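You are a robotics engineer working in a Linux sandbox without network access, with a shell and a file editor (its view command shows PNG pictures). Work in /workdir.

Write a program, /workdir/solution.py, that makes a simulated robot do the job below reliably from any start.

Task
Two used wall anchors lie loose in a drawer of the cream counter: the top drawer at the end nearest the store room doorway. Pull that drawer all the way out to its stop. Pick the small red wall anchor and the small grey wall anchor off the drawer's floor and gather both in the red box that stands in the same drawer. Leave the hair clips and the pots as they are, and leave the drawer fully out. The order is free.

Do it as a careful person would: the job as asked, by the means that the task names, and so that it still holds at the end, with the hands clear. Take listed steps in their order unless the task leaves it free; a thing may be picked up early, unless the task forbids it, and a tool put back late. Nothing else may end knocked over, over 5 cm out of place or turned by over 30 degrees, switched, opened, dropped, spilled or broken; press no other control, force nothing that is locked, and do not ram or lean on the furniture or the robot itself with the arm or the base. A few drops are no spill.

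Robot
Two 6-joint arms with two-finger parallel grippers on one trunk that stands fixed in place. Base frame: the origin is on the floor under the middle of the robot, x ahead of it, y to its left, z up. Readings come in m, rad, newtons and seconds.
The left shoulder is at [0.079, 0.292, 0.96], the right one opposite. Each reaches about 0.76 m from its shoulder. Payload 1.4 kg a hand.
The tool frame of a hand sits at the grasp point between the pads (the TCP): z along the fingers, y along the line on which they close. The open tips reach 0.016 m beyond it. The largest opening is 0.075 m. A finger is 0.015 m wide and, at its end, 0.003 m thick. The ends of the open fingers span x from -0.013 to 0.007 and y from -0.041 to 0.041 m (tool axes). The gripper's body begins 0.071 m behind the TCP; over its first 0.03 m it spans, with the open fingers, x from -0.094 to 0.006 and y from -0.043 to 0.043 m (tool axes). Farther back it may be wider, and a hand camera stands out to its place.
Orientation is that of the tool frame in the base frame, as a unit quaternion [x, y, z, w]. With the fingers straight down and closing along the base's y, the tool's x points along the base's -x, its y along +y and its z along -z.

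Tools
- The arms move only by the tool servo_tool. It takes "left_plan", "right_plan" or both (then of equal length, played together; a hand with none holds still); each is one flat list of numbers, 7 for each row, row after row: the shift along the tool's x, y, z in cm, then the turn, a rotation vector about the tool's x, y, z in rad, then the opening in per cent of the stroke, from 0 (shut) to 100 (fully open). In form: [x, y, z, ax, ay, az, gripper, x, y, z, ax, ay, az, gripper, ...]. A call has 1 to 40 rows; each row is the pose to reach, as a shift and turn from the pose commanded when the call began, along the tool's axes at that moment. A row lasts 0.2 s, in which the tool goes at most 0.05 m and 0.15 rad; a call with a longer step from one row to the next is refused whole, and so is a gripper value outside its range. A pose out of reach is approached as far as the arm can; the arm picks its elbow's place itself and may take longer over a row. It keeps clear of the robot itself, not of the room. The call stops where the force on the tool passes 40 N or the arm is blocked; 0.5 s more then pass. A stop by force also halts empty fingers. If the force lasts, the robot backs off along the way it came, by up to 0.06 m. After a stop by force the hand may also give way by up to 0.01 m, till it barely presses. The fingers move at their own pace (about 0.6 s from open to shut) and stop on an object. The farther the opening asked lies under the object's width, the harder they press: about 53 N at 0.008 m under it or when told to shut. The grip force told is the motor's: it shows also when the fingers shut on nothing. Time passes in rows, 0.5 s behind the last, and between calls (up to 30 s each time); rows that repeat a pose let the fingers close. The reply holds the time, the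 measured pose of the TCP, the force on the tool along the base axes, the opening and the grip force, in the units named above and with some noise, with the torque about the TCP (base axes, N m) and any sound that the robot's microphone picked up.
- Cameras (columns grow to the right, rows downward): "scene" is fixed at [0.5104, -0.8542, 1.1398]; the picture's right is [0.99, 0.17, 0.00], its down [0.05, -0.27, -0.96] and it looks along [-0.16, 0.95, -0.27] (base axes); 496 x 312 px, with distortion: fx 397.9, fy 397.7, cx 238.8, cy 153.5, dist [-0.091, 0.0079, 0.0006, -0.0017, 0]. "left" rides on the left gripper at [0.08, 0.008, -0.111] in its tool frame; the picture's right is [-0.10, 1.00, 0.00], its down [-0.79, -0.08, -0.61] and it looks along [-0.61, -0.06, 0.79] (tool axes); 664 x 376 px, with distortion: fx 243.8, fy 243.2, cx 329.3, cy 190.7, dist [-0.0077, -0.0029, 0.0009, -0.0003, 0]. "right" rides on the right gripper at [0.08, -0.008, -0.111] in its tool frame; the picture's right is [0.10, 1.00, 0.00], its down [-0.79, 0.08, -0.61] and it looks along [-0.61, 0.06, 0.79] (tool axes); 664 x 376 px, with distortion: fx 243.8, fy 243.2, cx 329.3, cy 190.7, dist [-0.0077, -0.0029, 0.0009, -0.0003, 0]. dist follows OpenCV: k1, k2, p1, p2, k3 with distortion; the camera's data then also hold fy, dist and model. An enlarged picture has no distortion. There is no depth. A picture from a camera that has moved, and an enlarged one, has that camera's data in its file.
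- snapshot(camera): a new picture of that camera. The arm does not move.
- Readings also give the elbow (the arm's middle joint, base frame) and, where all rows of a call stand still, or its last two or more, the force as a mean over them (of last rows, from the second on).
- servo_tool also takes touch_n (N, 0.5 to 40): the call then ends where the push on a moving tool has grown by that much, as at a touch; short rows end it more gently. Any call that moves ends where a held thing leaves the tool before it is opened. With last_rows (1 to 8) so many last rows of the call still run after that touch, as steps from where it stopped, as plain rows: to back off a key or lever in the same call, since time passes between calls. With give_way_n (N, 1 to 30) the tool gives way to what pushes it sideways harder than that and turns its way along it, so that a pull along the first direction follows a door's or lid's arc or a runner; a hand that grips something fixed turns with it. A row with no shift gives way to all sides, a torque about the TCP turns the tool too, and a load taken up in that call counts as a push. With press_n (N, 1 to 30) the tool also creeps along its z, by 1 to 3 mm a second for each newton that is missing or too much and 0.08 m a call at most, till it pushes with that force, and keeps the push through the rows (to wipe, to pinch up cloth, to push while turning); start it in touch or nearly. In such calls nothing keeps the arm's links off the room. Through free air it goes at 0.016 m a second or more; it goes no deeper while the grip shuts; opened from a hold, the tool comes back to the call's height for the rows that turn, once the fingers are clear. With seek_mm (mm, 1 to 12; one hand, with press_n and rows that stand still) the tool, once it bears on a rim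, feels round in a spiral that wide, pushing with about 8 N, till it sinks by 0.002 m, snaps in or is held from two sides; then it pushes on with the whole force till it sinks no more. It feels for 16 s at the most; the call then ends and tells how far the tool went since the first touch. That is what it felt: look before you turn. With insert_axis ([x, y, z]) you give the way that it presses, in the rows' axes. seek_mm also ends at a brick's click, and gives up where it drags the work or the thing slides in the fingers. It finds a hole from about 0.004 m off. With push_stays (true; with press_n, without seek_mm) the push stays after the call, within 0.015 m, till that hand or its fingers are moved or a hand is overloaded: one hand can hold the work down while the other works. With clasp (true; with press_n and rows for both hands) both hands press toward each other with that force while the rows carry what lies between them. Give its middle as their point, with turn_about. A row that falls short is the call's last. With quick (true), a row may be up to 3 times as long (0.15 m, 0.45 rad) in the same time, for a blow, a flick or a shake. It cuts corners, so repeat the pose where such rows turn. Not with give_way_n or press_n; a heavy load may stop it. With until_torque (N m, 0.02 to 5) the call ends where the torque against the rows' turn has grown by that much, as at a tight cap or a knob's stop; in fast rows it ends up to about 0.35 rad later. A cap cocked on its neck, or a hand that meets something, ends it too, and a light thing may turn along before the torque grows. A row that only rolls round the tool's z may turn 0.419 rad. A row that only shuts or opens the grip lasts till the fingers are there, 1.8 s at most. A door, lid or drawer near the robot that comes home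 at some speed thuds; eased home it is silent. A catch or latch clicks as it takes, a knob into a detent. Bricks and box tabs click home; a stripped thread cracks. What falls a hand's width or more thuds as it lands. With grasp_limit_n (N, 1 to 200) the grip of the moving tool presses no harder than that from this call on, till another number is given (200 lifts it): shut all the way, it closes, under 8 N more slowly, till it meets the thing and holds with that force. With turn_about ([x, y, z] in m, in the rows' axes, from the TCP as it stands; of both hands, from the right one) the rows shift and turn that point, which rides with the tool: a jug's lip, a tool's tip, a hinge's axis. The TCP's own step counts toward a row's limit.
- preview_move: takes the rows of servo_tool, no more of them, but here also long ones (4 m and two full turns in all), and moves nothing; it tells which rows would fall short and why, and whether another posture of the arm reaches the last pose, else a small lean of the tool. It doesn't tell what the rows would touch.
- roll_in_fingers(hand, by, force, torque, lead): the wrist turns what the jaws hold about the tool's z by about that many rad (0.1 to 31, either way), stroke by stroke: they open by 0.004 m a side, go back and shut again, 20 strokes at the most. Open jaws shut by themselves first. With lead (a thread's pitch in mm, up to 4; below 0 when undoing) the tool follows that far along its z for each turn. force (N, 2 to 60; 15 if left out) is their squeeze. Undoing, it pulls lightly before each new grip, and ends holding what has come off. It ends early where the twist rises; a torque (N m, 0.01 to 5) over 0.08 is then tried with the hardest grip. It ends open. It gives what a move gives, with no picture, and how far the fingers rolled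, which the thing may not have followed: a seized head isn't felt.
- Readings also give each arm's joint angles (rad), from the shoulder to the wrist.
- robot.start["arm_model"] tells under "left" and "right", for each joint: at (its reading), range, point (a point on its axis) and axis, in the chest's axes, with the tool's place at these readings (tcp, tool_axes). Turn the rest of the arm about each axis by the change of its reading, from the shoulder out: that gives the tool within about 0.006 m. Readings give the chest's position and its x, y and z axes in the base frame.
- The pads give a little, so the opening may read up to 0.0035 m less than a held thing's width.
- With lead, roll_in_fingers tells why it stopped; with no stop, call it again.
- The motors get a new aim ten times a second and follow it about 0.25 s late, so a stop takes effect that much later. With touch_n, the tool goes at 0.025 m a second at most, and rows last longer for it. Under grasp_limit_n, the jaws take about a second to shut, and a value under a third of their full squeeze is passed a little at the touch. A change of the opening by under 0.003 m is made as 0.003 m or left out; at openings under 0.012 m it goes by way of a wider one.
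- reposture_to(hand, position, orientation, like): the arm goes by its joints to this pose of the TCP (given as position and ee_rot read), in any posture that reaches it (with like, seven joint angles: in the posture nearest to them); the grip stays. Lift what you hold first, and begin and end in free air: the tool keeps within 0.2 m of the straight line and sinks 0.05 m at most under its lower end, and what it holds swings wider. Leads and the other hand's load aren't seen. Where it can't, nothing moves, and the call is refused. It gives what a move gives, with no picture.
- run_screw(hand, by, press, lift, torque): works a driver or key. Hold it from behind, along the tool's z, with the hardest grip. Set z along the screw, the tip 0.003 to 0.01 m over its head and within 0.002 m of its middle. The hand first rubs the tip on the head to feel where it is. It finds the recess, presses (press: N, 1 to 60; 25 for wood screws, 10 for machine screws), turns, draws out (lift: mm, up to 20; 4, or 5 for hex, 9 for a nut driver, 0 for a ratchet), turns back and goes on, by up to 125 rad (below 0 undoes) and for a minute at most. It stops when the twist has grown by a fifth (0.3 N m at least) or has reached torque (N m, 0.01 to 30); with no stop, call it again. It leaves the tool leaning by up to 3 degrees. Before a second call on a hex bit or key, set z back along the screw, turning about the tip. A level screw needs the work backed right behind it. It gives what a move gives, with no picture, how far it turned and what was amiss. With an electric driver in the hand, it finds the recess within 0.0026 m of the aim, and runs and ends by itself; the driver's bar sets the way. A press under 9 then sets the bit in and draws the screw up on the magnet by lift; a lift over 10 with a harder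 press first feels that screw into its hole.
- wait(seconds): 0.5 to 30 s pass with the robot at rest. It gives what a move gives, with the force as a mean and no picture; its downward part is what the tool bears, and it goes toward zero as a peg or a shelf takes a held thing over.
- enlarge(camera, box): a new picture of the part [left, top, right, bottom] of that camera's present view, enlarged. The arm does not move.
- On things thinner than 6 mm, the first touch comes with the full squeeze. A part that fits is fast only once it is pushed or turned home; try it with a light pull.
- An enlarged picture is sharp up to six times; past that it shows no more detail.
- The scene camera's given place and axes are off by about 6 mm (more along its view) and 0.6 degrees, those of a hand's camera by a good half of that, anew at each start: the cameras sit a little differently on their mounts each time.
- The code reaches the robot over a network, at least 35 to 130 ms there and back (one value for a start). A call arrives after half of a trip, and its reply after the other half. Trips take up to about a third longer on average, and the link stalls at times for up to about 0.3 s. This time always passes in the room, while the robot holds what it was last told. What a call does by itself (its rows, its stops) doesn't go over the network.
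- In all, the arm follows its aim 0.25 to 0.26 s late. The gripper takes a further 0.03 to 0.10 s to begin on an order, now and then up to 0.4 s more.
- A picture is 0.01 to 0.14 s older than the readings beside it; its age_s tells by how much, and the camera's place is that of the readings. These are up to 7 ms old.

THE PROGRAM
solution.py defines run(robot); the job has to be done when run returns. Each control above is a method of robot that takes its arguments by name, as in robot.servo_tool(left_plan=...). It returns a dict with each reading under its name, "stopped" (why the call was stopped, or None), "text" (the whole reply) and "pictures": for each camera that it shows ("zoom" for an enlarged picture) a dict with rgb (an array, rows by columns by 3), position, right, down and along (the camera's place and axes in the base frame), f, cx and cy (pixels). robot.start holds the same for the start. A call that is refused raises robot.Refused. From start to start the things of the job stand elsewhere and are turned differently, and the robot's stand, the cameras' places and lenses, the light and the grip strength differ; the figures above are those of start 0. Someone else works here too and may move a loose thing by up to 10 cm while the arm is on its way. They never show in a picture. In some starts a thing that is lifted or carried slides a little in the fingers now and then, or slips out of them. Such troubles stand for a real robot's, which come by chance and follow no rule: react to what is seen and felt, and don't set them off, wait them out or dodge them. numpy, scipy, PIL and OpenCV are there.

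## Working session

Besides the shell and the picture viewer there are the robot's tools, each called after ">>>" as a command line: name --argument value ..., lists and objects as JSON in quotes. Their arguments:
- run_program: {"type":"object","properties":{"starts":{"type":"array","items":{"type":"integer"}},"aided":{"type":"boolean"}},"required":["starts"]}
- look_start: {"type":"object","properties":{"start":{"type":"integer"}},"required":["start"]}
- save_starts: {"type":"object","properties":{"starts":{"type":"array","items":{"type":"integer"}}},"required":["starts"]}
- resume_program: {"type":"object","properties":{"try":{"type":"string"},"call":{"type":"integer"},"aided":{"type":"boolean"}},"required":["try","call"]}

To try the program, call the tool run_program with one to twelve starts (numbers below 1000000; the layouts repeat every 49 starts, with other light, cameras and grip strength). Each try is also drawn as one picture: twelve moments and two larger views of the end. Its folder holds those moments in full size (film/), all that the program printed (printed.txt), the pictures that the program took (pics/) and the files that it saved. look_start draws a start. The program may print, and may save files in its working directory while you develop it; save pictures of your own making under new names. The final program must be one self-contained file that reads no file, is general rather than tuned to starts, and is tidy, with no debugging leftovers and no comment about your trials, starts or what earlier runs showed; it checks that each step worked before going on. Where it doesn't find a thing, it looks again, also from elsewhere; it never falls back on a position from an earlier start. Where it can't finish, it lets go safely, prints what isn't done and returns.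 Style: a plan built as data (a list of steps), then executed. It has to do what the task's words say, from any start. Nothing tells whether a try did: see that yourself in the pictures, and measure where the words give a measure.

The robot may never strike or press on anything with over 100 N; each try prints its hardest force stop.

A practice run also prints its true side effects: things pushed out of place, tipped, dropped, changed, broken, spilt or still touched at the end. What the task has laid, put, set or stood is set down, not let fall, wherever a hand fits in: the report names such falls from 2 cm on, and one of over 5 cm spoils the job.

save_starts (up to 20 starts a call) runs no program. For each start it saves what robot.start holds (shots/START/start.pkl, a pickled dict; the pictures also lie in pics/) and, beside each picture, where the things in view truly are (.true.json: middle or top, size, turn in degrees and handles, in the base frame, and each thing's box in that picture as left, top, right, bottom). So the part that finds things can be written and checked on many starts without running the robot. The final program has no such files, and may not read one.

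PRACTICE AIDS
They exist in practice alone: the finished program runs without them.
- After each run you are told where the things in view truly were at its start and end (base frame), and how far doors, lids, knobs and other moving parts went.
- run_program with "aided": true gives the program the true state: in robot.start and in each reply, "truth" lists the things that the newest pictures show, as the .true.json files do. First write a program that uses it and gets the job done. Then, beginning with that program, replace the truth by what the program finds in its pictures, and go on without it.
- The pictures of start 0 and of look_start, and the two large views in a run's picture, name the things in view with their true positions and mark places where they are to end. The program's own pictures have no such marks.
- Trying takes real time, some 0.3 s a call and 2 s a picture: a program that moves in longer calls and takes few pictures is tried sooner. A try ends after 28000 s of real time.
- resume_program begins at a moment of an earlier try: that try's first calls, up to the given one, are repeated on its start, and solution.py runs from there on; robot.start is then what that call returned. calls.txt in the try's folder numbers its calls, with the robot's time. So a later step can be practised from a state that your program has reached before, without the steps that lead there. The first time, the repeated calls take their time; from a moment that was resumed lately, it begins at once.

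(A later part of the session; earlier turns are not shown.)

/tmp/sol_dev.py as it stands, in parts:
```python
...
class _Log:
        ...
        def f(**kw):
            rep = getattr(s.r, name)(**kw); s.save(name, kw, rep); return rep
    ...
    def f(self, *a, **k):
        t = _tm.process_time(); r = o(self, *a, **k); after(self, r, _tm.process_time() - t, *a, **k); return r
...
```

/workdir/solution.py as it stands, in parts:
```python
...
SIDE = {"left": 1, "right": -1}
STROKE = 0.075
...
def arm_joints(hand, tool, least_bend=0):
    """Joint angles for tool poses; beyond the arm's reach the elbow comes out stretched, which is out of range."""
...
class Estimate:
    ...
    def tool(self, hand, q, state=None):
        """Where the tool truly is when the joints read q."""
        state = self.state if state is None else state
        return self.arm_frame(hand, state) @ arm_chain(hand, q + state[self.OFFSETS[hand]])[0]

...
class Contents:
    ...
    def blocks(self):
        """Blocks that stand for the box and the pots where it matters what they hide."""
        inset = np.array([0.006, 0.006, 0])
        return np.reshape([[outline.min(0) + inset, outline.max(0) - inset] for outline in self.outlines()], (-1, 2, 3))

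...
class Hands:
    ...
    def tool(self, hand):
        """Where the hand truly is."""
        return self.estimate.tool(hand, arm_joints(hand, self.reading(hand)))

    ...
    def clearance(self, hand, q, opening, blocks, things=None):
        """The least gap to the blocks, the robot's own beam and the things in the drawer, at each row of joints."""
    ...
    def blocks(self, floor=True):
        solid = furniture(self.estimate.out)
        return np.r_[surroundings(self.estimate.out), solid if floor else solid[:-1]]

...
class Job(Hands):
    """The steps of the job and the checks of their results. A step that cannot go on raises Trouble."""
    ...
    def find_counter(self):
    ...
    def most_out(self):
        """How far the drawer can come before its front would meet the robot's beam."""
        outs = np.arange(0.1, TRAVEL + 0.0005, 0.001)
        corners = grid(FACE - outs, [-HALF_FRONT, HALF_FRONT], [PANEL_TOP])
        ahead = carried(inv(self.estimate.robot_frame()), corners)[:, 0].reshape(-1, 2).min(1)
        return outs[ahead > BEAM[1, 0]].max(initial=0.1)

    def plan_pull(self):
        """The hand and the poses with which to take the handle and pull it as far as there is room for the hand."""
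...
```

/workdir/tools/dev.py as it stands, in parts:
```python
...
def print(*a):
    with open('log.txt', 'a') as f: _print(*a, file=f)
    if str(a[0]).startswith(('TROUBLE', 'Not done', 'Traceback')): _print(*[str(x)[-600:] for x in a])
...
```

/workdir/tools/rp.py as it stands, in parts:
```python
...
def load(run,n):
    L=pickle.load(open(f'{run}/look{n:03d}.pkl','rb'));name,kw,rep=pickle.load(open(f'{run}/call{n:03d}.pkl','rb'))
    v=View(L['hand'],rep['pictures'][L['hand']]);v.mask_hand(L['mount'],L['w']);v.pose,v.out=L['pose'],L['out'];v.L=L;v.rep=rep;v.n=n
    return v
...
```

```bash
cd /workdir && sed -n 860,1260p solution.py
```

```text
    def outlines(self):
        return [pot_outline(pot) for pot in self.pots] + ([] if self.box is None else [box_outline(self.box)])

    def footprints(self):
        return np.any([np.zeros(MAP.shape[:2], bool), *map(filled, self.outlines())], 0)

    def blocks(self):
        """Blocks that stand for the box and the pots where it matters what they hide."""
        inset = np.array([0.006, 0.006, 0])
        return np.reshape([[outline.min(0) + inset, outline.max(0) - inset] for outline in self.outlines()], (-1, 2, 3))

    def distance(self, spare=None):
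        """A function that tells how far points are from the things in the drawer, but for the anchor to spare."""
        low = self.clutter & (wall_gap(MAP) > 0.004)
        low = grown(~grown(~low, 1), 1)
        if spare is not None:
            low &= ~around(spare, 0.011)
        if self.box is not None:
            low &= norm(MAP - self.box[:2]) > BOX_HALF[0]
        apart = cv2.distanceTransform((~low).astype(np.uint8), cv2.DIST_L2, 3) * CELL

        def measure(points):
            def upright(beside, top):
                above = points[..., 2] - top
                return np.hypot(np.maximum(beside, 0), np.maximum(above, 0)) + np.minimum(np.maximum(beside, above), 0)

            gaps = [upright(lookup(apart, cells(points)) + 0.001, LYING + ANCHOR_RADIUS) + 0.001]
            gaps += [upright(norm(points[..., :2] - pot) - POT_RADIUS, POT_TOP) for pot in self.pots]
            if self.box is not None:
                over = np.abs(carried(inv(box_frame(self.box)), points)[..., :2]) - BOX_HALF + BOX_CORNER
                outside = norm(np.maximum(over, 0)) + np.minimum(over.max(-1), 0) - BOX_CORNER
                gaps.append(upright(np.abs(outside + 0.002) - 0.002, BOX_RIM))
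            return np.min(gaps, 0)

        return measure


# ------------------------------------------------------------------------------------------- moving and looking

NOTHING = np.zeros((0, 3))


class Hands:
    """Moves the hands to true poses, round what is known to be in the way, and takes their pictures."""

    def __init__(self, robot):
        self.robot, self.estimate, self.contents = robot, Estimate(), Contents()
        self.reply = robot.wait(seconds=0.5)
        self.aim = {hand: self.reading(hand) for hand in SIDE}
        self.opening = {hand: STROKE for hand in SIDE}
        self.load = dict.fromkeys(SIDE, NOTHING)
        self.told_mount, self.last_view, self.parked = {}, {}, set()

    def reading(self, hand):
        return frame(self.reply[hand + "_position"], Rotation.from_quat(self.reply[hand + "_ee_rot"]).as_matrix())

    def width(self, hand):
        return self.reply[hand + "_grip_width"]

    def tool(self, hand):
        """Where the hand truly is."""
        return self.estimate.tool(hand, arm_joints(hand, self.reading(hand)))

    def aimed(self, hand):
        """Where the hand would truly be if it had reached its command."""
        return self.estimate.tool(hand, arm_joints(hand, self.aim[hand]))

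    def picture(self, hand):
        """Takes a picture and fits it to the counter; tells whether its pose can be trusted."""
        view = self.last_view[hand] = View(hand, self.robot.snapshot(camera=hand)["pictures"][hand])
        if hand not in self.told_mount:
            self.told_mount[hand] = inv(self.reading(hand)) @ view.told
            self.estimate.mount[hand] = fit_mount(view, self.told_mount[hand], self.width(hand))
        view.mask_hand(self.estimate.mount[hand], self.width(hand))
        q = arm_joints(hand, view.told @ inv(self.told_mount[hand]))
        if self.estimate.take(view, q, self.contents.blocks()):
            return True
        return view.fit.expected < 50 and self.estimate.doubt(hand) < 0.005

    def look(self, hand):
        """Learns from a picture, or from a second one if the arm may still have swayed; tells whether it could."""
        if not self.picture(hand):
            self.reply = self.robot.wait(seconds=1.5)
            if not self.picture(hand):
                return False
        view = self.last_view[hand]
        if view.out > 0.15 and view.pose[2, 3] > BOX_RIM + 0.02:
            self.contents.update(view)
        return True

    def play(self, hand, legs, speed=0.15, opening=None, **options):
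        """Runs the joint paths one after the other, easing in and out; tells why the robot stopped, if it did."""
        self.opening[hand] = self.opening[hand] if opening is None else opening
        self.parked.discard(hand)
        poses = []
        for leg in legs:
            tools = arm_chain(hand, leg)[0]
            steps = between(tools[:-1], tools[1:])
            rows = np.r_[0, np.cumsum(np.maximum(norm(steps[:, :3]) / (0.2 * speed), norm(steps[:, 3:]) / 0.11) + 1e-6)]
            marks = rows[-1] * np.sin(np.linspace(0, np.pi / 2, int(1.4 * rows[-1]) + 6)[1:]) ** 2
            poses += list(arm_chain(hand, np.transpose([np.interp(marks, rows, joint) for joint in leg.T]))[0])
            poses.append(poses[-1])
        for first in range(0, len(poses), 40):
            batch = within_reach(hand, np.array(poses[first:first + 40]))
            rows = np.c_[between(self.aim[hand], batch) * [100, 100, 100, 1, 1, 1],
                         np.full(len(batch), 100 * self.opening[hand] / STROKE)]
            self.reply = self.robot.servo_tool(**{hand + "_plan": rows.ravel().tolist()}, **options)
            if self.reply["stopped"] or norm(between(batch[-1], self.reading(hand))[:3]) > 0.04:
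                self.estimate.doubt_drawer(0.02)
            if self.reply["stopped"]:
                way = np.concatenate([line(a, b) for a, b in zip([self.aim[hand], *batch], batch)])
                self.aim[hand] = way[norm(between(way, self.reading(hand)) * [1, 1, 1, 0.2, 0.2, 0.2]).argmin()]
                return self.reply["stopped"]
            self.aim[hand] = batch[-1]
        return None

    def slide(self, hand, *goals, **options):
        """Goes straight from pose to pose."""
        way = (self.aimed(hand),) + goals
        return self.play(hand, [self.estimate.joints(hand, line(a, b))[0] for a, b in zip(way, way[1:])], **options)

    def grip(self, hand, opening, **options):
        self.slide(hand, self.aimed(hand), opening=opening, **options)
        return self.width(hand)

    def settle(self, hand, goal, tolerance, speed=0.06, **options):
        """Goes straight to a pose and then makes up for the arm's friction and sag."""
        lead, stops = np.zeros(3), 0
        for _ in range(3):
            stopped = self.slide(hand, shifted(goal, lead), speed=speed, **options)
            stops += bool(stopped)
            miss = goal[:3, 3] - self.tool(hand)[:3, 3]
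            if norm(miss) < tolerance or stops > 1:
                break
            lead = lead if stopped else np.clip(lead + 0.85 * miss, -0.015, 0.015)
        if norm(miss) > (tolerance if stops > 1 else 0.018):
            raise Trouble(f"something holds up the {hand} hand")

    def back_off(self, hand, *shifts):
        """Leaves a contact by these shifts; in free air the command and the hand are then taken to agree again."""
        here = self.tool(hand)
        self.slide(hand, *[shifted(here, by) for by in np.cumsum(shifts, 0)], speed=0.1)
        if self.astray(hand):
            self.aim[hand] = self.reading(hand)

    def astray(self, hand):
        miss = between(self.aim[hand], self.reading(hand))
        return norm(miss[:3]) > 0.015 or norm(miss[3:]) > 0.035

    def clearance(self, hand, q, opening, blocks, things=None):
        """The least gap to the blocks, the robot's own beam and the things in the drawer, at each row of joints."""
        estimate = self.estimate
        true = q + estimate.state[estimate.OFFSETS[hand]]
        centres, radii = arm_balls(hand, true, opening)
        tool = arm_chain(hand, true)[0]
        centres = np.concatenate([centres, carried(tool, self.load[hand])], -2)
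        margins = 0.025 * norm(centres - tool[..., None, :3, 3])
        radii = np.r_[radii, np.full(len(self.load[hand]), ANCHOR_RADIUS)] + margins
        places = carried(estimate.arm_frame(hand), centres)
        gaps = np.minimum(block_distance(places, blocks), block_distance(centres, BEAM[None]) - 0.008)
        if things is not None:
            gaps = np.minimum(gaps, things(places + [estimate.out, 0, 0]))
        return (gaps - radii).min(-1)

    def blocks(self, floor=True):
        solid = furniture(self.estimate.out)
        return np.r_[surroundings(self.estimate.out), solid if floor else solid[:-1]]

    def route(self, hand, goal, opening):
        """The shortest clear way: draw back from here, swing by the joints, and go straight in at the goal."""
        blocks, things = self.blocks(), self.contents.distance()

        def escapes(end):
            ways = [np.zeros(3)] + [length * way for length in (0.03, 0.07, 0.12, 0.18, 0.25) for way in (
                UP, -end[:3, 2], unit(UP + [-1, 0, 0]), unit(UP + [0.5, 0, 0]))]
            for way in ways:
                q, room = self.estimate.joints(hand, line(end, shifted(end, way), 8))
                if room.min() >= min(0.03, room[0] - 0.005):
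                    yield q, norm(way), self.clearance(hand, q, opening, blocks, things)

        leaving, arriving = list(escapes(self.aimed(hand))), list(escapes(goal))
        wanted = min(0.02, leaving[0][2][0] - 0.002, arriving[0][2][0] - 0.002)
        best, best_gap = None, min(wanted, 0.004) - 1e-6
        pairs = sorted(product(leaving, arriving), key=lambda pair: pair[0][1] + pair[1][1])
        for (out, up, out_gaps), (into, down, in_gaps) in pairs:
            gap = min(out_gaps.min(), in_gaps.min())
            if gap > best_gap:
                swing = np.linspace(out[-1], into[-1], 8 + int(20 * np.abs(out[-1] - into[-1]).max()))
                gaps = self.clearance(hand, swing, opening, blocks, things)
                far = np.minimum(np.arange(len(swing)) + 30 * up, np.arange(len(swing))[::-1] + 30 * down)
                gap = min(gap, (gaps - np.minimum(0.003 * far, max(0, 0.012 - wanted))).min())
                if gap > best_gap:
                    best, best_gap = [out] * int(up > 0) + [swing] + [into[::-1]] * int(down > 0), gap
                    if gap >= wanted:
                        break
        if best is None:
            raise Trouble(f"no clear way for the {hand} hand")
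        return best

    def travel(self, hand, goal, opening=None, speed=0.17):
        opening = self.opening[hand] if opening is None else opening
        for _ in range(3):
            legs = self.route(hand, goal, max(opening, self.width(hand)))
            stopped = self.play(hand, legs, speed, opening)
            if stopped:
                raise Trouble(f"the {hand} hand was stopped: {stopped}")
            if not self.astray(hand):
                return
            self.aim[hand] = self.reading(hand)
        raise Trouble(f"the {hand} hand does not reach its goal")

    def is_above(self, hand, goal, height, beside, turned):
        tool = self.tool(hand)
        miss = tool[:3, 3] - goal[:3, 3]
        return miss[2] < height + 0.015 and norm(miss[:2]) < beside and norm(between(goal, tool)[3:]) < turned

    def park(self, hand):
        """Puts the hand beside its shoulder, clear of the counter and of the other arm's work."""
        if hand not in self.parked:
            tries = grid([0.2, 0.26, 0.14], [0.42, 0.36, 0.5])
            goals = self.estimate.robot_frame() @ frame(
                np.c_[tries * [1, SIDE[hand]], np.full(len(tries), 1.03)], hand_axes([20 * SIDE[hand], 5, 0]))
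            q, room = self.estimate.joints(hand, goals)
            gaps = np.minimum(self.clearance(hand, q, STROKE, self.blocks()), 0.05)
            self.travel(hand, goals[(gaps - (room < 0.05)).argmax()], speed=0.2)
            self.parked.add(hand)

    def use(self, hand):
        self.park("left" if hand == "right" else "right")

    def strain(self, hand, poses):
        """A cost that grows as a joint nears an end of its range."""
        room = self.estimate.joints(hand, poses)[1]
        return np.where(room < 0.04, np.inf, 30 * np.maximum(0.2 - room, 0) ** 2)

    def cheapest(self, hand, ways, cost, gaps, wanted, least, limit=np.inf):
        """The index and cost of the best way, each being a row of poses; `gaps` tells how clear joint angles are."""
        cost = cost + self.strain(hand, ways).max(1)
        order, best = np.argsort(cost), (None, limit)
        for batch in np.array_split(order, 1 + len(order) // 200):
            total = cost[batch]
            for stage in range(ways.shape[1]):
                batch, total = batch[total < best[1]], total[total < best[1]]
                if len(batch):
                    gap = gaps(self.estimate.joints(hand, ways[batch, stage])[0])
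                    penalty = np.where(gap < least, np.inf, 3 * np.maximum(1 - gap / wanted, 0) ** 2)
                    total = np.maximum(total, cost[batch] + penalty)
            if total.min(initial=np.inf) < best[1]:
                best = batch[total.argmin()], total.min()
        return best

    def swing_cost(self, hand, poses):
        """Favours the hand at work, and poses near the one that it has."""
        turn = np.abs(self.estimate.joints(hand, poses)[0] - arm_joints(hand, self.aim[hand])).max(-1)
        return 0.15 * np.minimum(turn, 0.3) / 0.3 + 0.05 * turn + 0.2 * (hand in self.parked)


# ------------------------------------------------------------------------------------------------------ the job

HANDLE_OPENING, HOOK_Z = 0.038, 0.821
STAND_OFF, HOVER, LAST_LOOK, CARRY = 0.13, 0.058, 0.015, 0.062
TOUCH, SQUEEZE, LET_GO = 20, 25, 0.009

Pinch = namedtuple("Pinch", "turns skews rolls offsets opening width aside cost")
Grasp = namedtuple("Grasp", "colour hand pose pinch sink sweep cost")

LEANS = np.arange(-20, 46, 5)
ACROSS = Pinch([0, 180], np.arange(-30, 31, 10), np.arange(-24, 25, 4), np.linspace(-0.01, 0.01, 5),
               0.028, 2 * ANCHOR_RADIUS, 0.004, 0)
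END_TO_END = Pinch([90, -90], np.arange(-15, 16, 5), np.arange(-9, 10, 3), np.linspace(-0.006, 0.006, 9),
                   0.064, ANCHOR_LENGTH, 0, 2)
PINCHES = [ACROSS, ACROSS._replace(opening=0.02, aside=0, cost=0.5),
           END_TO_END, END_TO_END._replace(opening=0.053, cost=2.8)]
SHUT = Pinch(ACROSS.turns, ACROSS.skews, np.arange(-36, 37, 6), [-0.008, 0, 0.008], 0, 0, 0, 1)
SWEEPS = 0.04, 0.05, 0.03, 0.02


def rise(sweep):
    """The way up from a grasp; before a sweep it keeps off what the anchor lies against."""
    return UP if sweep is None else UP + 0.25 * unit(sweep)


def open_side(anchor, things):
    """The way across the anchor that leads off a thing close by, if there is one. Jaws that are set that way push
    the anchor away from the thing as they shut, and do not flick it."""
    across = heading(anchor.angle + np.pi / 2)
    left, right = (min(things(anchor_points(anchor) + by * across).min(), 0.015) for by in (0.004, -0.004))
    return across * np.clip((left - right) / 0.003, -1, 1)


class Job(Hands):
    """The steps of the job and the checks of their results. A step that cannot go on raises Trouble."""

    def __init__(self, robot):
        super().__init__(robot)
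        self.grasp, self.tried, self.viewpoints, self.stop = None, [], [], np.inf

    def find_counter(self):
        lookouts = [None] + [(x, lean, turn) for x, lean in ((0.31, 20), (0.25, 5)) for turn in (0, 30, -30)]
        waiting = list(SIDE)
        for lookout in lookouts:
            for hand in list(waiting):
                if lookout is not None:
                    x, lean, turn = lookout
                    goal = frame([x, 0.19 * SIDE[hand], 1.02], hand_axes([turn, lean, 0]))
                    self.play(hand, [np.linspace(arm_joints(hand, self.aim[hand]), arm_joints(hand, goal), 10)])
                if self.look(hand):
                    waiting.remove(hand)
            if self.estimate.located and (lookout is not None or not waiting):
                return
        raise Trouble("the counter is not in sight")

    def most_out(self):
        """How far the drawer can come before its front would meet the robot's beam."""
        outs = np.arange(0.1, TRAVEL + 0.0005, 0.001)
        corners = grid(FACE - outs, [-HALF_FRONT, HALF_FRONT], [PANEL_TOP])
        ahead = carried(inv(self.estimate.robot_frame()), corners)[:, 0].reshape(-1, 2).min(1)
        return outs[ahead > BEAM[1, 0]].max(initial=0.1)

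    def plan_pull(self):
        """The hand and the poses with which to take the handle and pull it as far as there is room for the hand."""
        now, plans = self.estimate.out, []
        distances = 0.33, 0.3, 0.27, 0.24, 0.21
        for hand, side, first, last, far in product(SIDE, (1, -1), (45, 35, 55), (20, 30), distances):
            outs = np.linspace(now, far, 6)
            leans = np.interp(outs, [0.08, far], [first, last])
            poses = frame(grid(-outs, [0], [HANDLE_Z]), hand_axes(side * grid([-90], [0], leans)))
            q, room = self.estimate.joints(hand, np.r_[[poses[0] @ pose((0, 0, -0.1))], poses])
            if far > now and far < self.most_out() - 0.02 and room.min() > 0.03:
                merit = far + min(room.min(), 0.25) / 2 - abs(first - 45) / 500 - last / 2000
                plans.append((merit, hand, poses, q, outs))
        for _, hand, poses, q, outs in sorted(plans, key=lambda plan: -plan[0]):
            beam = block_distance(arm_balls(hand, q[-1], HANDLE_OPENING)[0], BEAM[None]).min()
            gaps = [self.clearance(hand, row, HANDLE_OPENING, np.r_[furniture(out), surroundings(out)[1:]])
                    for row, out in zip(q[1:], outs)]
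            if beam > 0.045 and min(gaps) > 0.003:
                return hand, poses
        raise Trouble("no hand reaches the drawer's handle")

    def pull_handle(self):
        hand, poses = self.plan_pull()
        self.use(hand)
        for back in 0.1, 0.14, 0.08:
            self.travel(hand, poses[0] @ pose((0, 0, -back)), HANDLE_OPENING)
            if self.look(hand):
                break
        else:
            raise Trouble("the handle is not where it was seen")
        poses[0, 0, 3] = -self.estimate.out
        self.settle(hand, poses[0] @ pose((0, 0, -0.03)), 0.003, speed=0.1)
        try:
            self.settle(hand, poses[0], 0.005, touch_n=TOUCH)
            if not 0.006 < self.grip(hand, 0, grasp_limit_n=200) < 0.014:
                raise Trouble("the fingers missed the handle")
            self.play(hand, [self.estimate.joints(hand, np.r_[[self.aimed(hand)], poses[1:]])[0]], speed=0.07)
            self.estimate.set_out(-self.tool(hand)[0, 3], 0.005 if self.width(hand) > 0.006 else 0.05)
            self.slide(hand, self.tool(hand))
        finally:
            self.grip(hand, HANDLE_OPENING)
            self.back_off(hand, -0.04 * self.tool(hand)[:3, 2])
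        self.look(hand)

    def draw_to_stop(self):
        """The handle ends up too near the robot for a hand, so the last stretch is pulled from behind the front."""
        most = self.most_out()
        if most < TRAVEL - 0.015 and self.estimate.out > most - 0.01:
            raise Trouble("the robot's own frame stands in the drawer's way")
        tries = grid([0, 0.06, -0.06], [0, 8, 16])

        def hooked(behind, high=HOOK_Z):
            return frame(np.c_[np.full(len(tries), PANEL_BACK + behind), tries[:, 0], np.full(len(tries), high)],
                         hand_axes(np.outer(tries[:, 1], [0, 1, 0])))

        way, plans = np.stack([hooked(0.035 - self.estimate.out, high) for high in (0.9, HOOK_Z)], 1), {}
        for hand in SIDE:
            cost = np.abs(tries) @ [2, 0.05] + 0.5 * (hand in self.parked) + self.strain(hand, hooked(-most))
            plans[hand] = self.cheapest(hand, way, cost, lambda q: self.clearance(hand, q, 0, self.blocks()),
                                        0.012, 0.004)
        hand = min(plans, key=lambda h: plans[h][1])
        choice = plans[hand][0]
        if choice is None:
            raise Trouble("no hand reaches behind the drawer's front")
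        self.use(hand)
        self.travel(hand, way[choice, 0], 0)
        self.look(hand)
        self.settle(hand, hooked(0.035 - self.estimate.out, 0.9)[choice], 0.008)
        self.settle(hand, hooked(0.035 - self.estimate.out)[choice], 0.008, speed=0.08)
        reached = self.estimate.out - 0.01
        for aim in np.arange(max(self.estimate.out, most - 0.02), most + 0.11, 0.015):
            stopped = self.slide(hand, hooked(FINGER_FRONT - aim)[choice], speed=0.05)
            edge = carried(self.tool(hand), np.array([[FINGER_FRONT, 0, HOOK_Z - PANEL_TOP]]))[0]
            before, reached = reached, PANEL_BACK - edge[0]
            stalled = stopped or (reached > most - 0.012 and reached - before < 0.004 and aim > reached + 0.03)
            if stalled:
                break
        self.estimate.set_out(min(reached, TRAVEL), 0.006)
        self.back_off(hand, [0.03, 0, 0], 0.08 * UP)
        if not self.look(hand):
            self.survey(self.open_floor())
        if stalled and self.estimate.out > TRAVEL - 0.006:
```

```bash
cd /workdir && sed -n 1260,1650p solution.py; cat tools/pr.py; cat runs/038_start7076/calls.txt | cut -c1-200
```

```text
        if stalled and self.estimate.out > TRAVEL - 0.006:
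            self.stop = min(self.estimate.out, TRAVEL)

    def is_fully_out(self):
        return self.estimate.out > self.stop - 0.003

    def open_floor(self):
        """The floor that is not under the worktop, without what the box and the pots stand on."""
        return (MAP[..., 0] < self.estimate.out + TOP_FRONT) & ~grown(self.contents.footprints(), 17)

    def covered(self, hand, poses, spots):
        """Whether the furniture, the box or a pot hides each spot from the camera, at each pose of the hand."""
        eyes, solid = (poses @ self.estimate.mount[hand])[:, None, :3, 3], grown(self.contents.footprints(), 2)
        rays = [cast(eyes, spots, z) + [self.estimate.out, 0, 0] for z in ((LYING + BOX_RIM) / 2, BOX_RIM)]
        return hidden(eyes, spots, furniture(self.estimate.out)) | lookup(solid, cells(np.array(rays))).any(0)

    def survey(self, wanted):
        """Looks from a new place from which most of the wanted part of the floor is in sight."""
        step = 1 + int(np.sqrt(wanted.sum() / 400))
        spots = at_height(INSIDE[::step, ::step][wanted[::step, ::step]], LYING) - [self.estimate.out, 0, 0]
        tries = grid(np.linspace(0.1, 0.38, 5), np.linspace(-0.18, 0.18, 7), [0.92, 0.97],
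                     np.arange(-100, 101, 25), [-18, 0, 12, 25], [0])
        poses = frame(tries[:, :3] - [self.estimate.out, 0, 0], hand_axes(tries[:, 3:]))
        plans = {}
        for hand in SIDE:
            view, cameras = self.last_view[hand], poses @ self.estimate.mount[hand]
            view.mask_hand(self.estimate.mount[hand], 0)
            eyes = cameras[:, None, :3, 3]
            shown = view.in_sight(view.pixels(spots, cameras)) & ~self.covered(hand, poses, spots)
            worth = (shown * np.minimum(0.36 / norm(spots - eyes), 1) ** 2).sum(1) / max(len(spots), 1)
            again = sum(np.exp(-(norm(eyes[:, 0] - eye) / 0.06) ** 2) for eye in self.viewpoints[-4:])
            plans[hand] = self.cheapest(hand, poses[:, None], 4 * (1 - worth) + again + self.swing_cost(hand, poses),
                                        lambda q: self.clearance(hand, q, 0, self.blocks()), 0.03, 0.015)
        hand = min(plans, key=lambda h: plans[h][1])
        if plans[hand][0] is None:
            raise Trouble("no hand can look into the drawer")
        self.use(hand)
        self.travel(hand, poses[plans[hand][0]], 0)
        self.look(hand)
        self.viewpoints.append(self.last_view[hand].pose[:3, 3])

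    def search(self, colour):
        """Looks over the whole floor, view by view, till the box and this anchor are found."""
        contents = self.contents
        contents.unseen[:] = True
        for _ in range(7):
            wanted = contents.unseen & self.open_floor()
            if (contents.anchors[colour] is not None and contents.box is not None) or wanted.sum() < 400:
                break
            self.survey(grown(wanted, 12))

    def look_over(self):
        """Shows whether the drawer has crept in or an anchor still lies on its floor."""
        self.estimate.doubt_drawer(0.003)
        self.survey(self.open_floor())

    def pinch_poses(self, anchor, pinch):
        """Poses for a pinch, with the tip of one open finger on the floor; their costs, and how far they sink as the
        fingers shut."""
        turn, skew, lean, roll, off = grid(pinch.turns, pinch.skews, LEANS, pinch.rolls, pinch.offsets).T
        axes = hand_axes(np.c_[np.degrees(anchor.angle) + turn + skew, lean, roll])
        height = -(finger_tips(pinch.width) @ axes[:, 2].T).min(0)
        depth = (height - ANCHOR_RADIUS) / -axes[:, 2, 2]
        along = off[:, None] * heading(anchor.angle + np.radians(turn))
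        middle = at_height(anchor.centre - [self.estimate.out, 0], LYING)
        poses = frame(middle + along - depth[:, None] * axes[..., 2], axes)
        cost = pinch.cost + (skew / 22) ** 2 + ((lean - 8) / 35) ** 2 + (roll / 14) ** 2 + (off / 0.011) ** 2
        if pinch.width == ANCHOR_LENGTH:
            ends = middle + np.outer([-0.5, 0.5], ANCHOR_LENGTH * heading(anchor.angle))
            x, _, z = carried(inv(poses), ends).T
            bite = np.min([TIP - z, FINGER_FRONT - x, x - np.interp(z, FINGER_Z, FINGER_BACK)], (0, 1))
            cost += np.where(bite < 0.0015, np.inf, 5 * (1 - bite / ANCHOR_RADIUS) ** 2)
        sink = (pinch.opening - pinch.width) / 2 * np.abs(axes[:, 2, 1])
        return shifted(poses, sink[:, None] * UP), cost, sink

    def ways_out(self, anchor, things):
        """For each length of sweep, the shift over bare floor that leaves the anchor most room, and its cost."""
        turn, skew = grid([90, -90], SHUT.skews).T
        for length in SWEEPS:
            shifts = length * heading(anchor.angle + np.radians(turn + skew))
            paths = anchor_points(anchor) + shifts[:, None, None] * np.linspace(0.25, 1, 6)[:, None, None]
            walls, apart = wall_gap(paths).min(-1), things(paths).min(-1)
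            roof = self.estimate.out + TOP_FRONT - anchor.centre[0] - shifts[:, 0]
            cramped = np.maximum(1 - np.c_[walls[:, -1], apart[:, -1], roof] / [0.05, 0.03, 0.11], 0) @ [2, 2.5, 2]
            cost = cramped + 5 * length + 20 * np.maximum(shifts[:, 0] + 0.005, 0) + (skew / 60) ** 2
            cost[np.minimum(walls, apart).min(1) < ANCHOR_RADIUS + 0.001] = np.inf
            if np.isfinite(cost.min()):
                yield shifts[cost.argmin()], cost.min()

    def sweep_poses(self, anchor, sweep):
        """Poses with the shut fingertips on the floor behind the anchor, and their costs."""
        backs = np.linspace(0.001, 0.009, 5)
        turn, skew, lean, roll, off, back = grid(SHUT.turns, SHUT.skews, LEANS[::2], SHUT.rolls, SHUT.offsets, backs).T
        axes, along = hand_axes(np.c_[np.degrees(anchor.angle) + turn + skew, lean, roll]), heading(anchor.angle)
        across, tips = unit(sweep - sweep @ along * along), finger_tips(0) @ np.swapaxes(axes, 1, 2)
        reach = np.c_[tips.mean(1) @ along - off, (tips @ across).max(1) + back, tips[..., 2].min(1)]
        poses = frame(at_height(anchor.centre - [self.estimate.out, 0], FLOOR) - reach @ [along, across, UP], axes)
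        cost = SHUT.cost + (axes[..., 1] @ along / 0.4) ** 2 + ((lean - 8) / 50) ** 2 + (roll / 50) ** 2
        return poses, cost + (off / 0.015) ** 2 + ((backs[-1] - back) / 0.006) ** 2

    def approaches(self, anchor, things):
        """Pinches and sweeps: the fingers' setting, poses, costs, sinks, the sweep, and shifts that must be clear."""
        for pinch in PINCHES:
            target = anchor._replace(centre=anchor.centre + pinch.aside * open_side(anchor, things)[:2])
            yield pinch, *self.pinch_poses(target, pinch), None, np.outer([0, 0.025, HOVER], UP)
        swept = sum(tried.sweep is not None for tried in self.tried)
        for sweep, extra in self.ways_out(anchor, things):
            poses, cost = self.sweep_poses(anchor, sweep)
            ahead = 0.006 * unit(sweep)
            yield SHUT, poses, cost + extra + swept, 0 * cost, sweep, (ahead, sweep + ahead, HOVER * rise(sweep))

    def plan_grasp(self, seen, colour):
        """The best way to pinch the anchor or to sweep it clear, if any; ways that were tried count for less."""
        anchor, best = seen._replace(centre=seen.centre - into_wall(seen)), None
        things, blocks = self.contents.distance(spare=seen), self.blocks(floor=False)
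        points = anchor_points(anchor) - [self.estimate.out, 0, 0]
        for pinch, poses, own, sink, sweep, shifts in self.approaches(anchor, things):
            ways = np.stack([shifted(poses, by) for by in shifts], 1)
            for hand in SIDE if best is None or own.min() < best.cost else ():
                cost = own + self.swing_cost(hand, ways[:, 2]) + 0.6 * self.covered(hand, ways[:, 1], points).mean(1)
                for tried in self.tried:
                    cost += 0.6 * (tried.hand == hand) * np.exp(-(norm(between(tried.pose, poses)[:, 3:]) / 0.4) ** 2)
                k, cost = self.cheapest(hand, ways, cost,
                                        lambda q: self.clearance(hand, q, pinch.opening, blocks, things),
                                        0.008, 0.001, best.cost if best else np.inf)
                if k is not None:
                    goal = shifted(poses[k], at_height(into_wall(seen), 0))
                    best = Grasp(colour, hand, goal, pinch, sink[k], sweep, cost)
        return best

    def stand_off(self, hand, hover):
        """The highest pose above this one that is in reach and clear."""
        poses = shifted(hover, np.linspace(STAND_OFF - HOVER, 0, 6)[:, None] * UP)
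        q, room = self.estimate.joints(hand, poses)
        fine = (room > 0.04) & (self.clearance(hand, q, 0.03, self.blocks()) > 0.008)
        return poses[fine.argmax() if fine.any() else -1]

    def close_in(self, colour):
        """Comes down over the anchor and looks at each height; gives the grasp, or None if the anchor is elsewhere."""
        anchor = self.contents.anchors[colour]
        grasp = self.plan_grasp(anchor, colour)
        if grasp is None:
            self.survey(around(anchor, 0.025))
            raise Trouble("there is no room to take the anchor")
        hand, goal, opening = grasp.hand, grasp.pose, grasp.pinch.opening
        self.use(hand)
        near = self.is_above(hand, goal, STAND_OFF, 0.06, 0.6)
        for height in (HOVER, LAST_LOOK) if near else (STAND_OFF, HOVER, LAST_LOOK):
            hover = shifted(goal, HOVER * rise(grasp.sweep))
            if height == STAND_OFF:
                self.travel(hand, self.stand_off(hand, hover), opening)
            elif height == HOVER and not self.is_above(hand, hover, 0, 0.012, 0.15):
                self.travel(hand, hover, opening, speed=0.12)
            else:
                self.settle(hand, hover, 0.007, opening=opening)
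            if height == LAST_LOOK:
                self.tried.append(grasp)
                self.settle(hand, shifted(goal, LAST_LOOK * UP), 0.003, touch_n=TOUCH)
            if not self.look(hand):
                self.survey(around(anchor, 0.025))
                return None
            seen = self.contents.anchors[colour]
            if seen is None or not lies_as(seen, anchor):
                return None
            goal = shifted(grasp.pose, at_height(seen.centre - anchor.centre, 0))
        return grasp._replace(pose=goal)

    def line_up(self, colour):
        contents = self.contents
        for _ in range(6):
            self.search(colour)
            if (anchor := contents.anchors[colour]) is None or contents.box is None:
                raise Trouble("the red box is not in sight" if contents.box is None else "the anchor is not in sight")
            if anchor.sightings < 2:
                self.survey(around(anchor, 0.025))
                if contents.anchors[colour] is anchor:
                    contents.anchors[colour] = None
            elif (grasp := self.close_in(colour)) is not None and contents.box is not None:
                return grasp
        raise Trouble("the anchor could not be lined up")

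    def touch_down(self, hand, goal, press):
        """Goes down to the goal, with the command leading as it does now and `press` metres farther."""
        for _ in range(2):
            miss = goal[:3, 3] - self.tool(hand)[:3, 3]
            self.slide(hand, shifted(self.aimed(hand), miss - press * UP), touch_n=TOUCH)
            above = self.tool(hand)[2, 3] - goal[2, 3]
            if not 0.003 < above < 0.014:
                break
        return above

    def holds(self):
        grasp = self.grasp
        if grasp is None or self.opening[grasp.hand] > 0:
            return False
        return -0.005 < self.width(grasp.hand) - grasp.pinch.width < 0.003

    def check_hold(self):
        if not self.holds():
            raise Trouble("the anchor has slipped out of the fingers")

    def load_points(self):
        """Where in the drawer the anchor is, or would be, that the hand took."""
        hand = self.grasp.hand
        return carried(self.tool(hand), self.load[hand]) + [self.estimate.out, 0, 0]

    def glide(self, hand, goal):
        """Goes level toward the goal, with the command leading as it does now."""
        miss = goal[:3, 3] - self.tool(hand)[:3, 3]
        self.slide(hand, shifted(self.aimed(hand), miss * [1, 1, 0]), speed=0.025)

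    def sweep_clear(self, grasp):
        """Brings the shut fingers down along what the anchor lies against, and sweeps it into the open."""
        hand, anchors = grasp.hand, self.contents.anchors
        behind, ahead = shifted(grasp.pose, -0.003 * unit(grasp.sweep)), shifted(grasp.pose, grasp.sweep)
        self.glide(hand, behind)
        if self.touch_down(hand, behind, 0.008) < 0.011:
            self.glide(hand, ahead)
            self.glide(hand, ahead)
        self.back_off(hand, HOVER * UP)
        anchor = anchors[grasp.colour]
        anchors[grasp.colour] = Anchor(anchor.centre + grasp.sweep[:2], anchor.angle, 1)

    def take(self, colour):
        for _ in range(3):
            if (grasp := self.line_up(colour)).sweep is None:
                break
            self.sweep_clear(grasp)
        else:
            raise Trouble("the anchor does not come into the open")
        hand, contents = grasp.hand, self.contents
        if self.touch_down(hand, grasp.pose, 0.005 + grasp.sink) > 0.005:
            self.back_off(hand, HOVER * UP)
            raise Trouble("the fingers did not reach the drawer's floor")
        self.grip(hand, grasp.pinch.width + 0.006)
        self.grip(hand, 0, grasp_limit_n=SQUEEZE)
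        load = carried(inv(self.tool(hand)), anchor_points(contents.anchors[colour]) - [self.estimate.out, 0, 0])
        self.grasp, contents.anchors[colour] = grasp, None
        contents.boxed.pop(colour, None)
        if not self.holds():
            self.grip(hand, grasp.pinch.opening)
            self.back_off(hand, HOVER * UP)
            raise Trouble("the fingers missed the anchor")
        self.load[hand] = load * [1, grasp.pinch.width == ANCHOR_LENGTH, 1]

    def plan_release(self):
        """The best pose in which to lay what the hand holds on the box's floor, beside what lies there. Only where
        the hand does not fit that deep does it stay a little higher."""
        hand, box, boxed = self.grasp.hand, self.contents.box, list(self.contents.boxed.values())
        things, blocks = self.contents.distance(), self.blocks(floor=False)
        opening, load = self.grasp.pinch.width + LET_GO, self.load[hand]
        tries = grid(np.linspace(-0.024, 0.024, 5), np.linspace(-0.018, 0.018, 5), np.arange(-180, 180, 15),
                     np.arange(-20, 41, 10), np.arange(-20, 21, 10))
        axes = hand_axes(tries[:, 2:] + [np.degrees(box[2]) % 15, 0, 0])
        places = carried(box_frame(box), at_height(tries[:, :2], 0))[:, :2] - (axes @ load.mean(0))[:, :2]
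        laid = carried(inv(box_frame(box)) @ frame(at_height(places, 0), axes), load)[..., :2]
        cost = (axes[:, 2] @ unit(load[-1] - load[0]) / 0.35) ** 2 + (tries[:, 4] / 30) ** 2
        cost += 0 if boxed else 0.3 * (1 - np.abs(tries[:, 0]) / 0.024)
        for other in boxed:
            cost += 1.5 * np.maximum(1 - norm(laid[:, :, None] - other[:, :2]).min((1, 2)) / 0.028, 0)
        tips, under = (finger_tips(opening) @ axes[:, 2].T).min(0), (load @ axes[:, 2].T).min(0) - ANCHOR_RADIUS
        best, limit = None, np.inf
        for above, extra in (0.002, 0), (0.009, 0.3), (0.015, 1), (0.03, 5):
            if extra < limit:
                heights = BOX_FLOOR + np.maximum(0.002 - tips, above - under)
                poses = frame(np.c_[places - [self.estimate.out, 0], heights], axes)
                ways = np.stack([shifted(poses, up * UP) for up in (0, 0.02, 0.04, CARRY)], 1)
                k, limit = self.cheapest(hand, ways, cost + extra + 2 * self.swing_cost(hand, ways[:, -1]),
                                         lambda q: self.clearance(hand, q, opening, blocks, things),
                                         0.012, 0.001, limit)
                best = best if k is None else poses[k]
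        if best is None:
            raise Trouble("there is no room to reach into the box")
        return best

    def carry_to_box(self):
        """Carries the anchor low to the box, following that if it has moved; gives the pose to let go in."""
        hand, contents, goal = self.grasp.hand, self.contents, self.plan_release()
        self.slide(hand, shifted(self.grasp.pose, (CARRY + 0.006) * UP), speed=0.09)
        for _ in range(4):
            self.check_hold()
            box = contents.box
            self.travel(hand, shifted(goal, CARRY * UP), speed=0.12)
            self.look(hand)
            self.check_hold()
            if contents.box is None:
                break
            if same_place(contents.box, box):
                return shifted(goal, at_height(contents.box[:2] - box[:2], 0))
            goal = self.plan_release()
        raise Trouble("the red box is not where it was seen")

    def lower(self, goal):
        """Sets the anchor down; tells how far above the goal the hand came to rest."""
        hand = self.grasp.hand
        if self.tool(hand)[2, 3] > goal[2, 3] + 0.02:
            self.settle(hand, shifted(goal, (CARRY - 0.008) * UP), 0.005)
            self.settle(hand, shifted(goal, 0.016 * UP), 0.005, touch_n=TOUCH)
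        return self.touch_down(hand, goal, 0.001)

    def let_go(self):
        """Opens the fingers and rises. An anchor that left them over the box is booked as lying in it."""
        grasp, contents = self.grasp, self.contents
        if contents.box is not None:
            points = carried(inv(box_frame(contents.box)), self.load_points())
            if (np.abs(points.mean(0)[:2]) < BOX_HALF + 0.01).all():
                contents.boxed[grasp.colour] = points
        self.load[grasp.hand] = NOTHING
        self.grip(grasp.hand, grasp.pinch.width + LET_GO)
        self.back_off(grasp.hand, max(FLOOR + TIP + CARRY + 0.015 - self.tool(grasp.hand)[2, 3], 0) * UP)

    def gather(self, colour):
        self.take(colour)
        if self.lower(self.carry_to_box()) > 0.015:
            raise Trouble("the anchor could not be set down")
        self.check_hold()
        box = self.contents.box
        self.let_go()
        self.tried.clear()
        self.look(self.grasp.hand)
        if self.contents.box is None or not same_place(self.contents.box, box):
            self.search(colour)

    def recover(self):
        """After trouble, an anchor that is still held is laid back where it was taken, and one that fell is sought."""
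        grasp = self.grasp
        if grasp is None or not len(self.load[grasp.hand]):
            return
        with suppress(Trouble):
            if self.holds() and not self.is_above(grasp.hand, grasp.pose, CARRY, 0.012, 0.15):
                self.travel(grasp.hand, shifted(grasp.pose, CARRY * UP), speed=0.12)
            if self.holds():
                self.lower(grasp.pose)
        self.let_go()
        self.search(grasp.colour)

    def withdraw(self):
        for hand in sorted(SIDE, key=lambda h: h in self.parked):
            self.park(hand)

    def is_gathered(self, colour):
        return colour in self.contents.boxed and self.contents.anchors[colour] is None


Step = namedtuple("Step", "name action done tries needed")


def gather_step(colour):
    return Step(f"put the {colour} anchor in the box", lambda job: job.gather(colour),
                lambda job: job.is_gathered(colour), 5, False)


WORK = [
    Step("find the cream counter", Job.find_counter, lambda job: job.estimate.located, 1, True),
    Step("pull the drawer out by its handle", Job.pull_handle, lambda job: job.estimate.out > 0.17, 3, True),
    Step("bring the drawer to its stop", Job.draw_to_stop, Job.is_fully_out, 3, False),
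    gather_step("red"),
    gather_step("grey"),
]
REVIEW = Step("look the drawer over", Job.look_over, None, 1, False)
LEAVE = Step("take the hands away", Job.withdraw, lambda job: len(job.parked) == len(SIDE), 3, False)
PLAN = WORK + [REVIEW] + WORK


def execute(job, step):
    """Tries a step till its result checks out; gives the reason if it never does."""
    reason = "its result did not check out"
    for _ in range(step.tries):
        if step.done is not None and step.done(job):
            break
        try:
            step.action(job)
        except (Trouble, job.robot.Refused) as trouble:
            reason = str(trouble)
            with suppress(Trouble, job.robot.Refused):
                job.recover()
    return None if step.done is None or step.done(job) else reason


def run(robot):
    job, reasons = Job(robot), {}
    for step in PLAN:
        reasons[step.name] = execute(job, step)
        if reasons[step.name] and step.needed:
            break
    if job.estimate.located:
        reasons[LEAVE.name] = execute(job, LEAVE)
    for step in WORK + [LEAVE]:
        if not step.done(job):
            print(f"Not done: {step.name} ({reasons.get(step.name) or 'an earlier step failed'})")
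"""pr.py RUN N : replays the pictures of a clean run through the perception; caches the fitted views"""
import sys;sys.path.insert(0,'tools')
from prog import *
import pickle,glob,json,os,time
np.set_printoptions(precision=1,suppress=True,linewidth=220)
ST=pickle.load(open('shots/0/start.pkl','rb'))
TM={h:inv(frame(ST[h+'_position'],Rotation.from_quat(ST[h+'_ee_rot']).as_matrix()))@View(h,ST['pictures'][h]).told for h in SIDE}
def pic(f):
    p=json.load(open(f[:-4]+'.json'));p['rgb']=cv2.imread(f)[...,::-1].copy();return p
def fitted(run,N,outs=(0,0,0,.31,.31,.39)):
    cache=f'runs/{run}/fitted.pkl'
    L=pickle.load(open(cache,'rb')) if os.path.exists(cache) else []
    F=[f for f in sorted(glob.glob(f'runs/{run}/pics/*.png'),key=lambda f:int(os.path.basename(f).split('_')[0])) if not os.path.basename(f).startswith('000')][:N]
    if len(L)<len(F):
        est=Estimate();L=[]
        for k,f in enumerate(F):
            h=f[:-4].split('_')[-1];v=View(h,pic(f))
            if h not in est.mount: est.mount[h]=fit_mount(v,TM[h],.0751)
            q=arm_joints(h,v.told@inv(TM[h]))
            # the opening: darkest outline
            def score(w):
                v.mask_hand(est.mount[h],w);m=v.blocked[5:-5,5:-5]>0;return np.mean(v.tones[5:-5,5:-5,0][m])
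            w=.0751 if k<2 else min((0,.008,.0176,.02,.028,.038),key=score);v.mask_hand(est.mount[h],w)
            if k<len(outs) and (k==0 or outs[k]!=outs[k-1]) and outs[k]>0: est.set_out(outs[k],.02)
            ok=est.take(v,q,np.zeros((0,2,3)))
            L.append(dict(f=f,hand=h,pose=v.pose,out=v.out,mount=est.mount[h],w=w,ok=ok))
        pickle.dump(L,open(cache,'wb'))
    for l in L[:N]:
        v=View(l['hand'],pic(l['f']));v.mask_hand(l['mount'],l['w']);v.pose,v.out,v.L=l['pose'],l['out'],l
        yield v
if __name__=='__main__':
    c=Contents()
    for v in fitted(sys.argv[1],int(sys.argv[2])):
        if v.out>.15: c.update(v)
        print(os.path.basename(v.L['f']),v.L['ok'],v.L['w'],'out %.0f'%(1000*v.out),'eye',(v.pose[:3,3]+[v.out,0,0])*1000,'' if c.box is None else 'box(%.0f %.0f y%.0f)'%(c.box[0]*1000,c.box[1]*1000,np.degrees(c.box[2])%180),*['%s(%.0f %.0f y%.0f n%d)'%(k,*(a.centre*1000),np.degrees(a.angle)%180,a.sightings) for k,a in c.anchors.items() if a],flush=True)
1 1.1 s wait
2 1.1 s snapshot
3 8.8 s snapshot
4 14.9 s servo_tool
5 18.6 s servo_tool
```

```bash
cd /workdir && ls runs/038_start7076 runs/038_start7076/pics runs/038_start7076/film; cat tools/prog.py | head -30; ls shots | head -80 | tr '\n' ' '
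```

```text
runs/038_start7076:
calls.txt
film
film.png
pics
printed.txt
solution.py

runs/038_start7076/film:
00_0s.png
01_0s.png
02_9s.png
03_9s.png
04_9s.png
05_9s.png
06_15s.png
07_15s.png
08_15s.png
09_15s.png
10_19s.png
11_19s.png

runs/038_start7076/pics:
000_left.json
000_left.png
000_right.json
000_right.png
000_scene.json
000_scene.png
002_left.json
002_left.png
003_right.json
003_right.png
"""Pull the top drawer of the cream counter out to its stop and gather its two wall anchors in its red box.

The arms' readings are off by several degrees, so each hand picture is fitted to the counter's edges; the fits
tell where the counter stands, how far the drawer is out and how each arm differs from its readings.
Unless said otherwise, poses are in the counter's frame: origin on the ground under the shut drawer's handle,
x into the counter, y to the left, z up.
"""
from collections import namedtuple
from contextlib import suppress
from itertools import product

import cv2
import numpy as np
from scipy.ndimage import gaussian_filter1d, map_coordinates
from scipy.optimize import least_squares
from scipy.spatial.transform import Rotation


class Trouble(Exception):
    """A step did not work."""


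# ---------------------------------------------------------------------------------------------------- poses

UP = np.array([0.0, 0.0, 1.0])
inv = np.linalg.inv


def dot(a, b):
    return np.einsum("...i,...i", a, b)
0 1 10 11 12 13 14 15 16 17 18 19 2 20 21 22 23 24 25 26 27 28 29 3 30 31 32 33 34 35 36 37 38 39 4 40 41 42 43 44 45 46 47 48 49 5 53 6 69 7 8 9 
```

>>> save_starts --starts '[7076]'

```text
shots/7076: start.pkl, pics/000_scene.true.json, pics/000_right.true.json, pics/000_left.true.json
```

```bash
cd /workdir && cat > /tmp/d7076.py <<'E'
import sys;sys.path.insert(0,'.')
from solution import *
import pickle,json
np.set_printoptions(precision=3,suppress=True,linewidth=200)
S=pickle.load(open('shots/7076/start.pkl','rb'))
def pic(f):
    p=json.load(open(f[:-4]+'.json'));p['rgb']=cv2.imread(f)[...,::-1].copy();return p
class R:
    class Refused(Exception):pass
    def wait(s,seconds):return S
    def snapshot(s,camera):return {'pictures':{camera:pic('runs/038_start7076/pics/'+{'left':'002_left.png','right':'003_right.png'}[camera])}}
j=Job(R());j.find_counter()
print(j.estimate.state)
for h in SIDE:
    q=arm_joints(h,j.aim[h]);print(h,q,j.tool(h)[:3,3])
    B=j.blocks()
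    print([round(float(j.clearance(h,q,STROKE,B[k:k+1])),3) for k in range(len(B))])
print(j.most_out())
h,p=j.plan_pull();print(h,p[:,:3,3])
E
python /tmp/d7076.py
```

```text
[ 0.538  0.107 -0.795  0.     0.005 -0.003 -0.013 -0.032 -0.004 -0.022  0.001  0.001 -0.001 -0.001 -0.    -0.     0.018 -0.012 -0.006 -0.03   0.006 -0.027 -0.    -0.001 -0.002  0.    -0.001  0.001]
left [0.12  0.171 1.688 1.284 1.565 0.12 ] [-0.246 -0.033  0.969]
[0.182, 0.182, 0.182, 0.182, 0.182, 0.182, 0.182, 0.182, 0.182, 0.182, 0.182, 0.182, 0.182, 0.182]
right [0.813 0.383 1.538 1.222 1.578 0.811] [-0.092 -0.282  0.939]
[0.107, 0.107, 0.1, 0.1, -0.02, 0.062, 0.107, 0.093, 0.107, 0.107, 0.107, 0.107, 0.107, 0.107]
0.31800000000000017
left [[-0.     0.     0.771]
 [-0.054  0.     0.771]
 [-0.108  0.     0.771]
 [-0.162  0.     0.771]
 [-0.216  0.     0.771]
 [-0.27   0.     0.771]]
```

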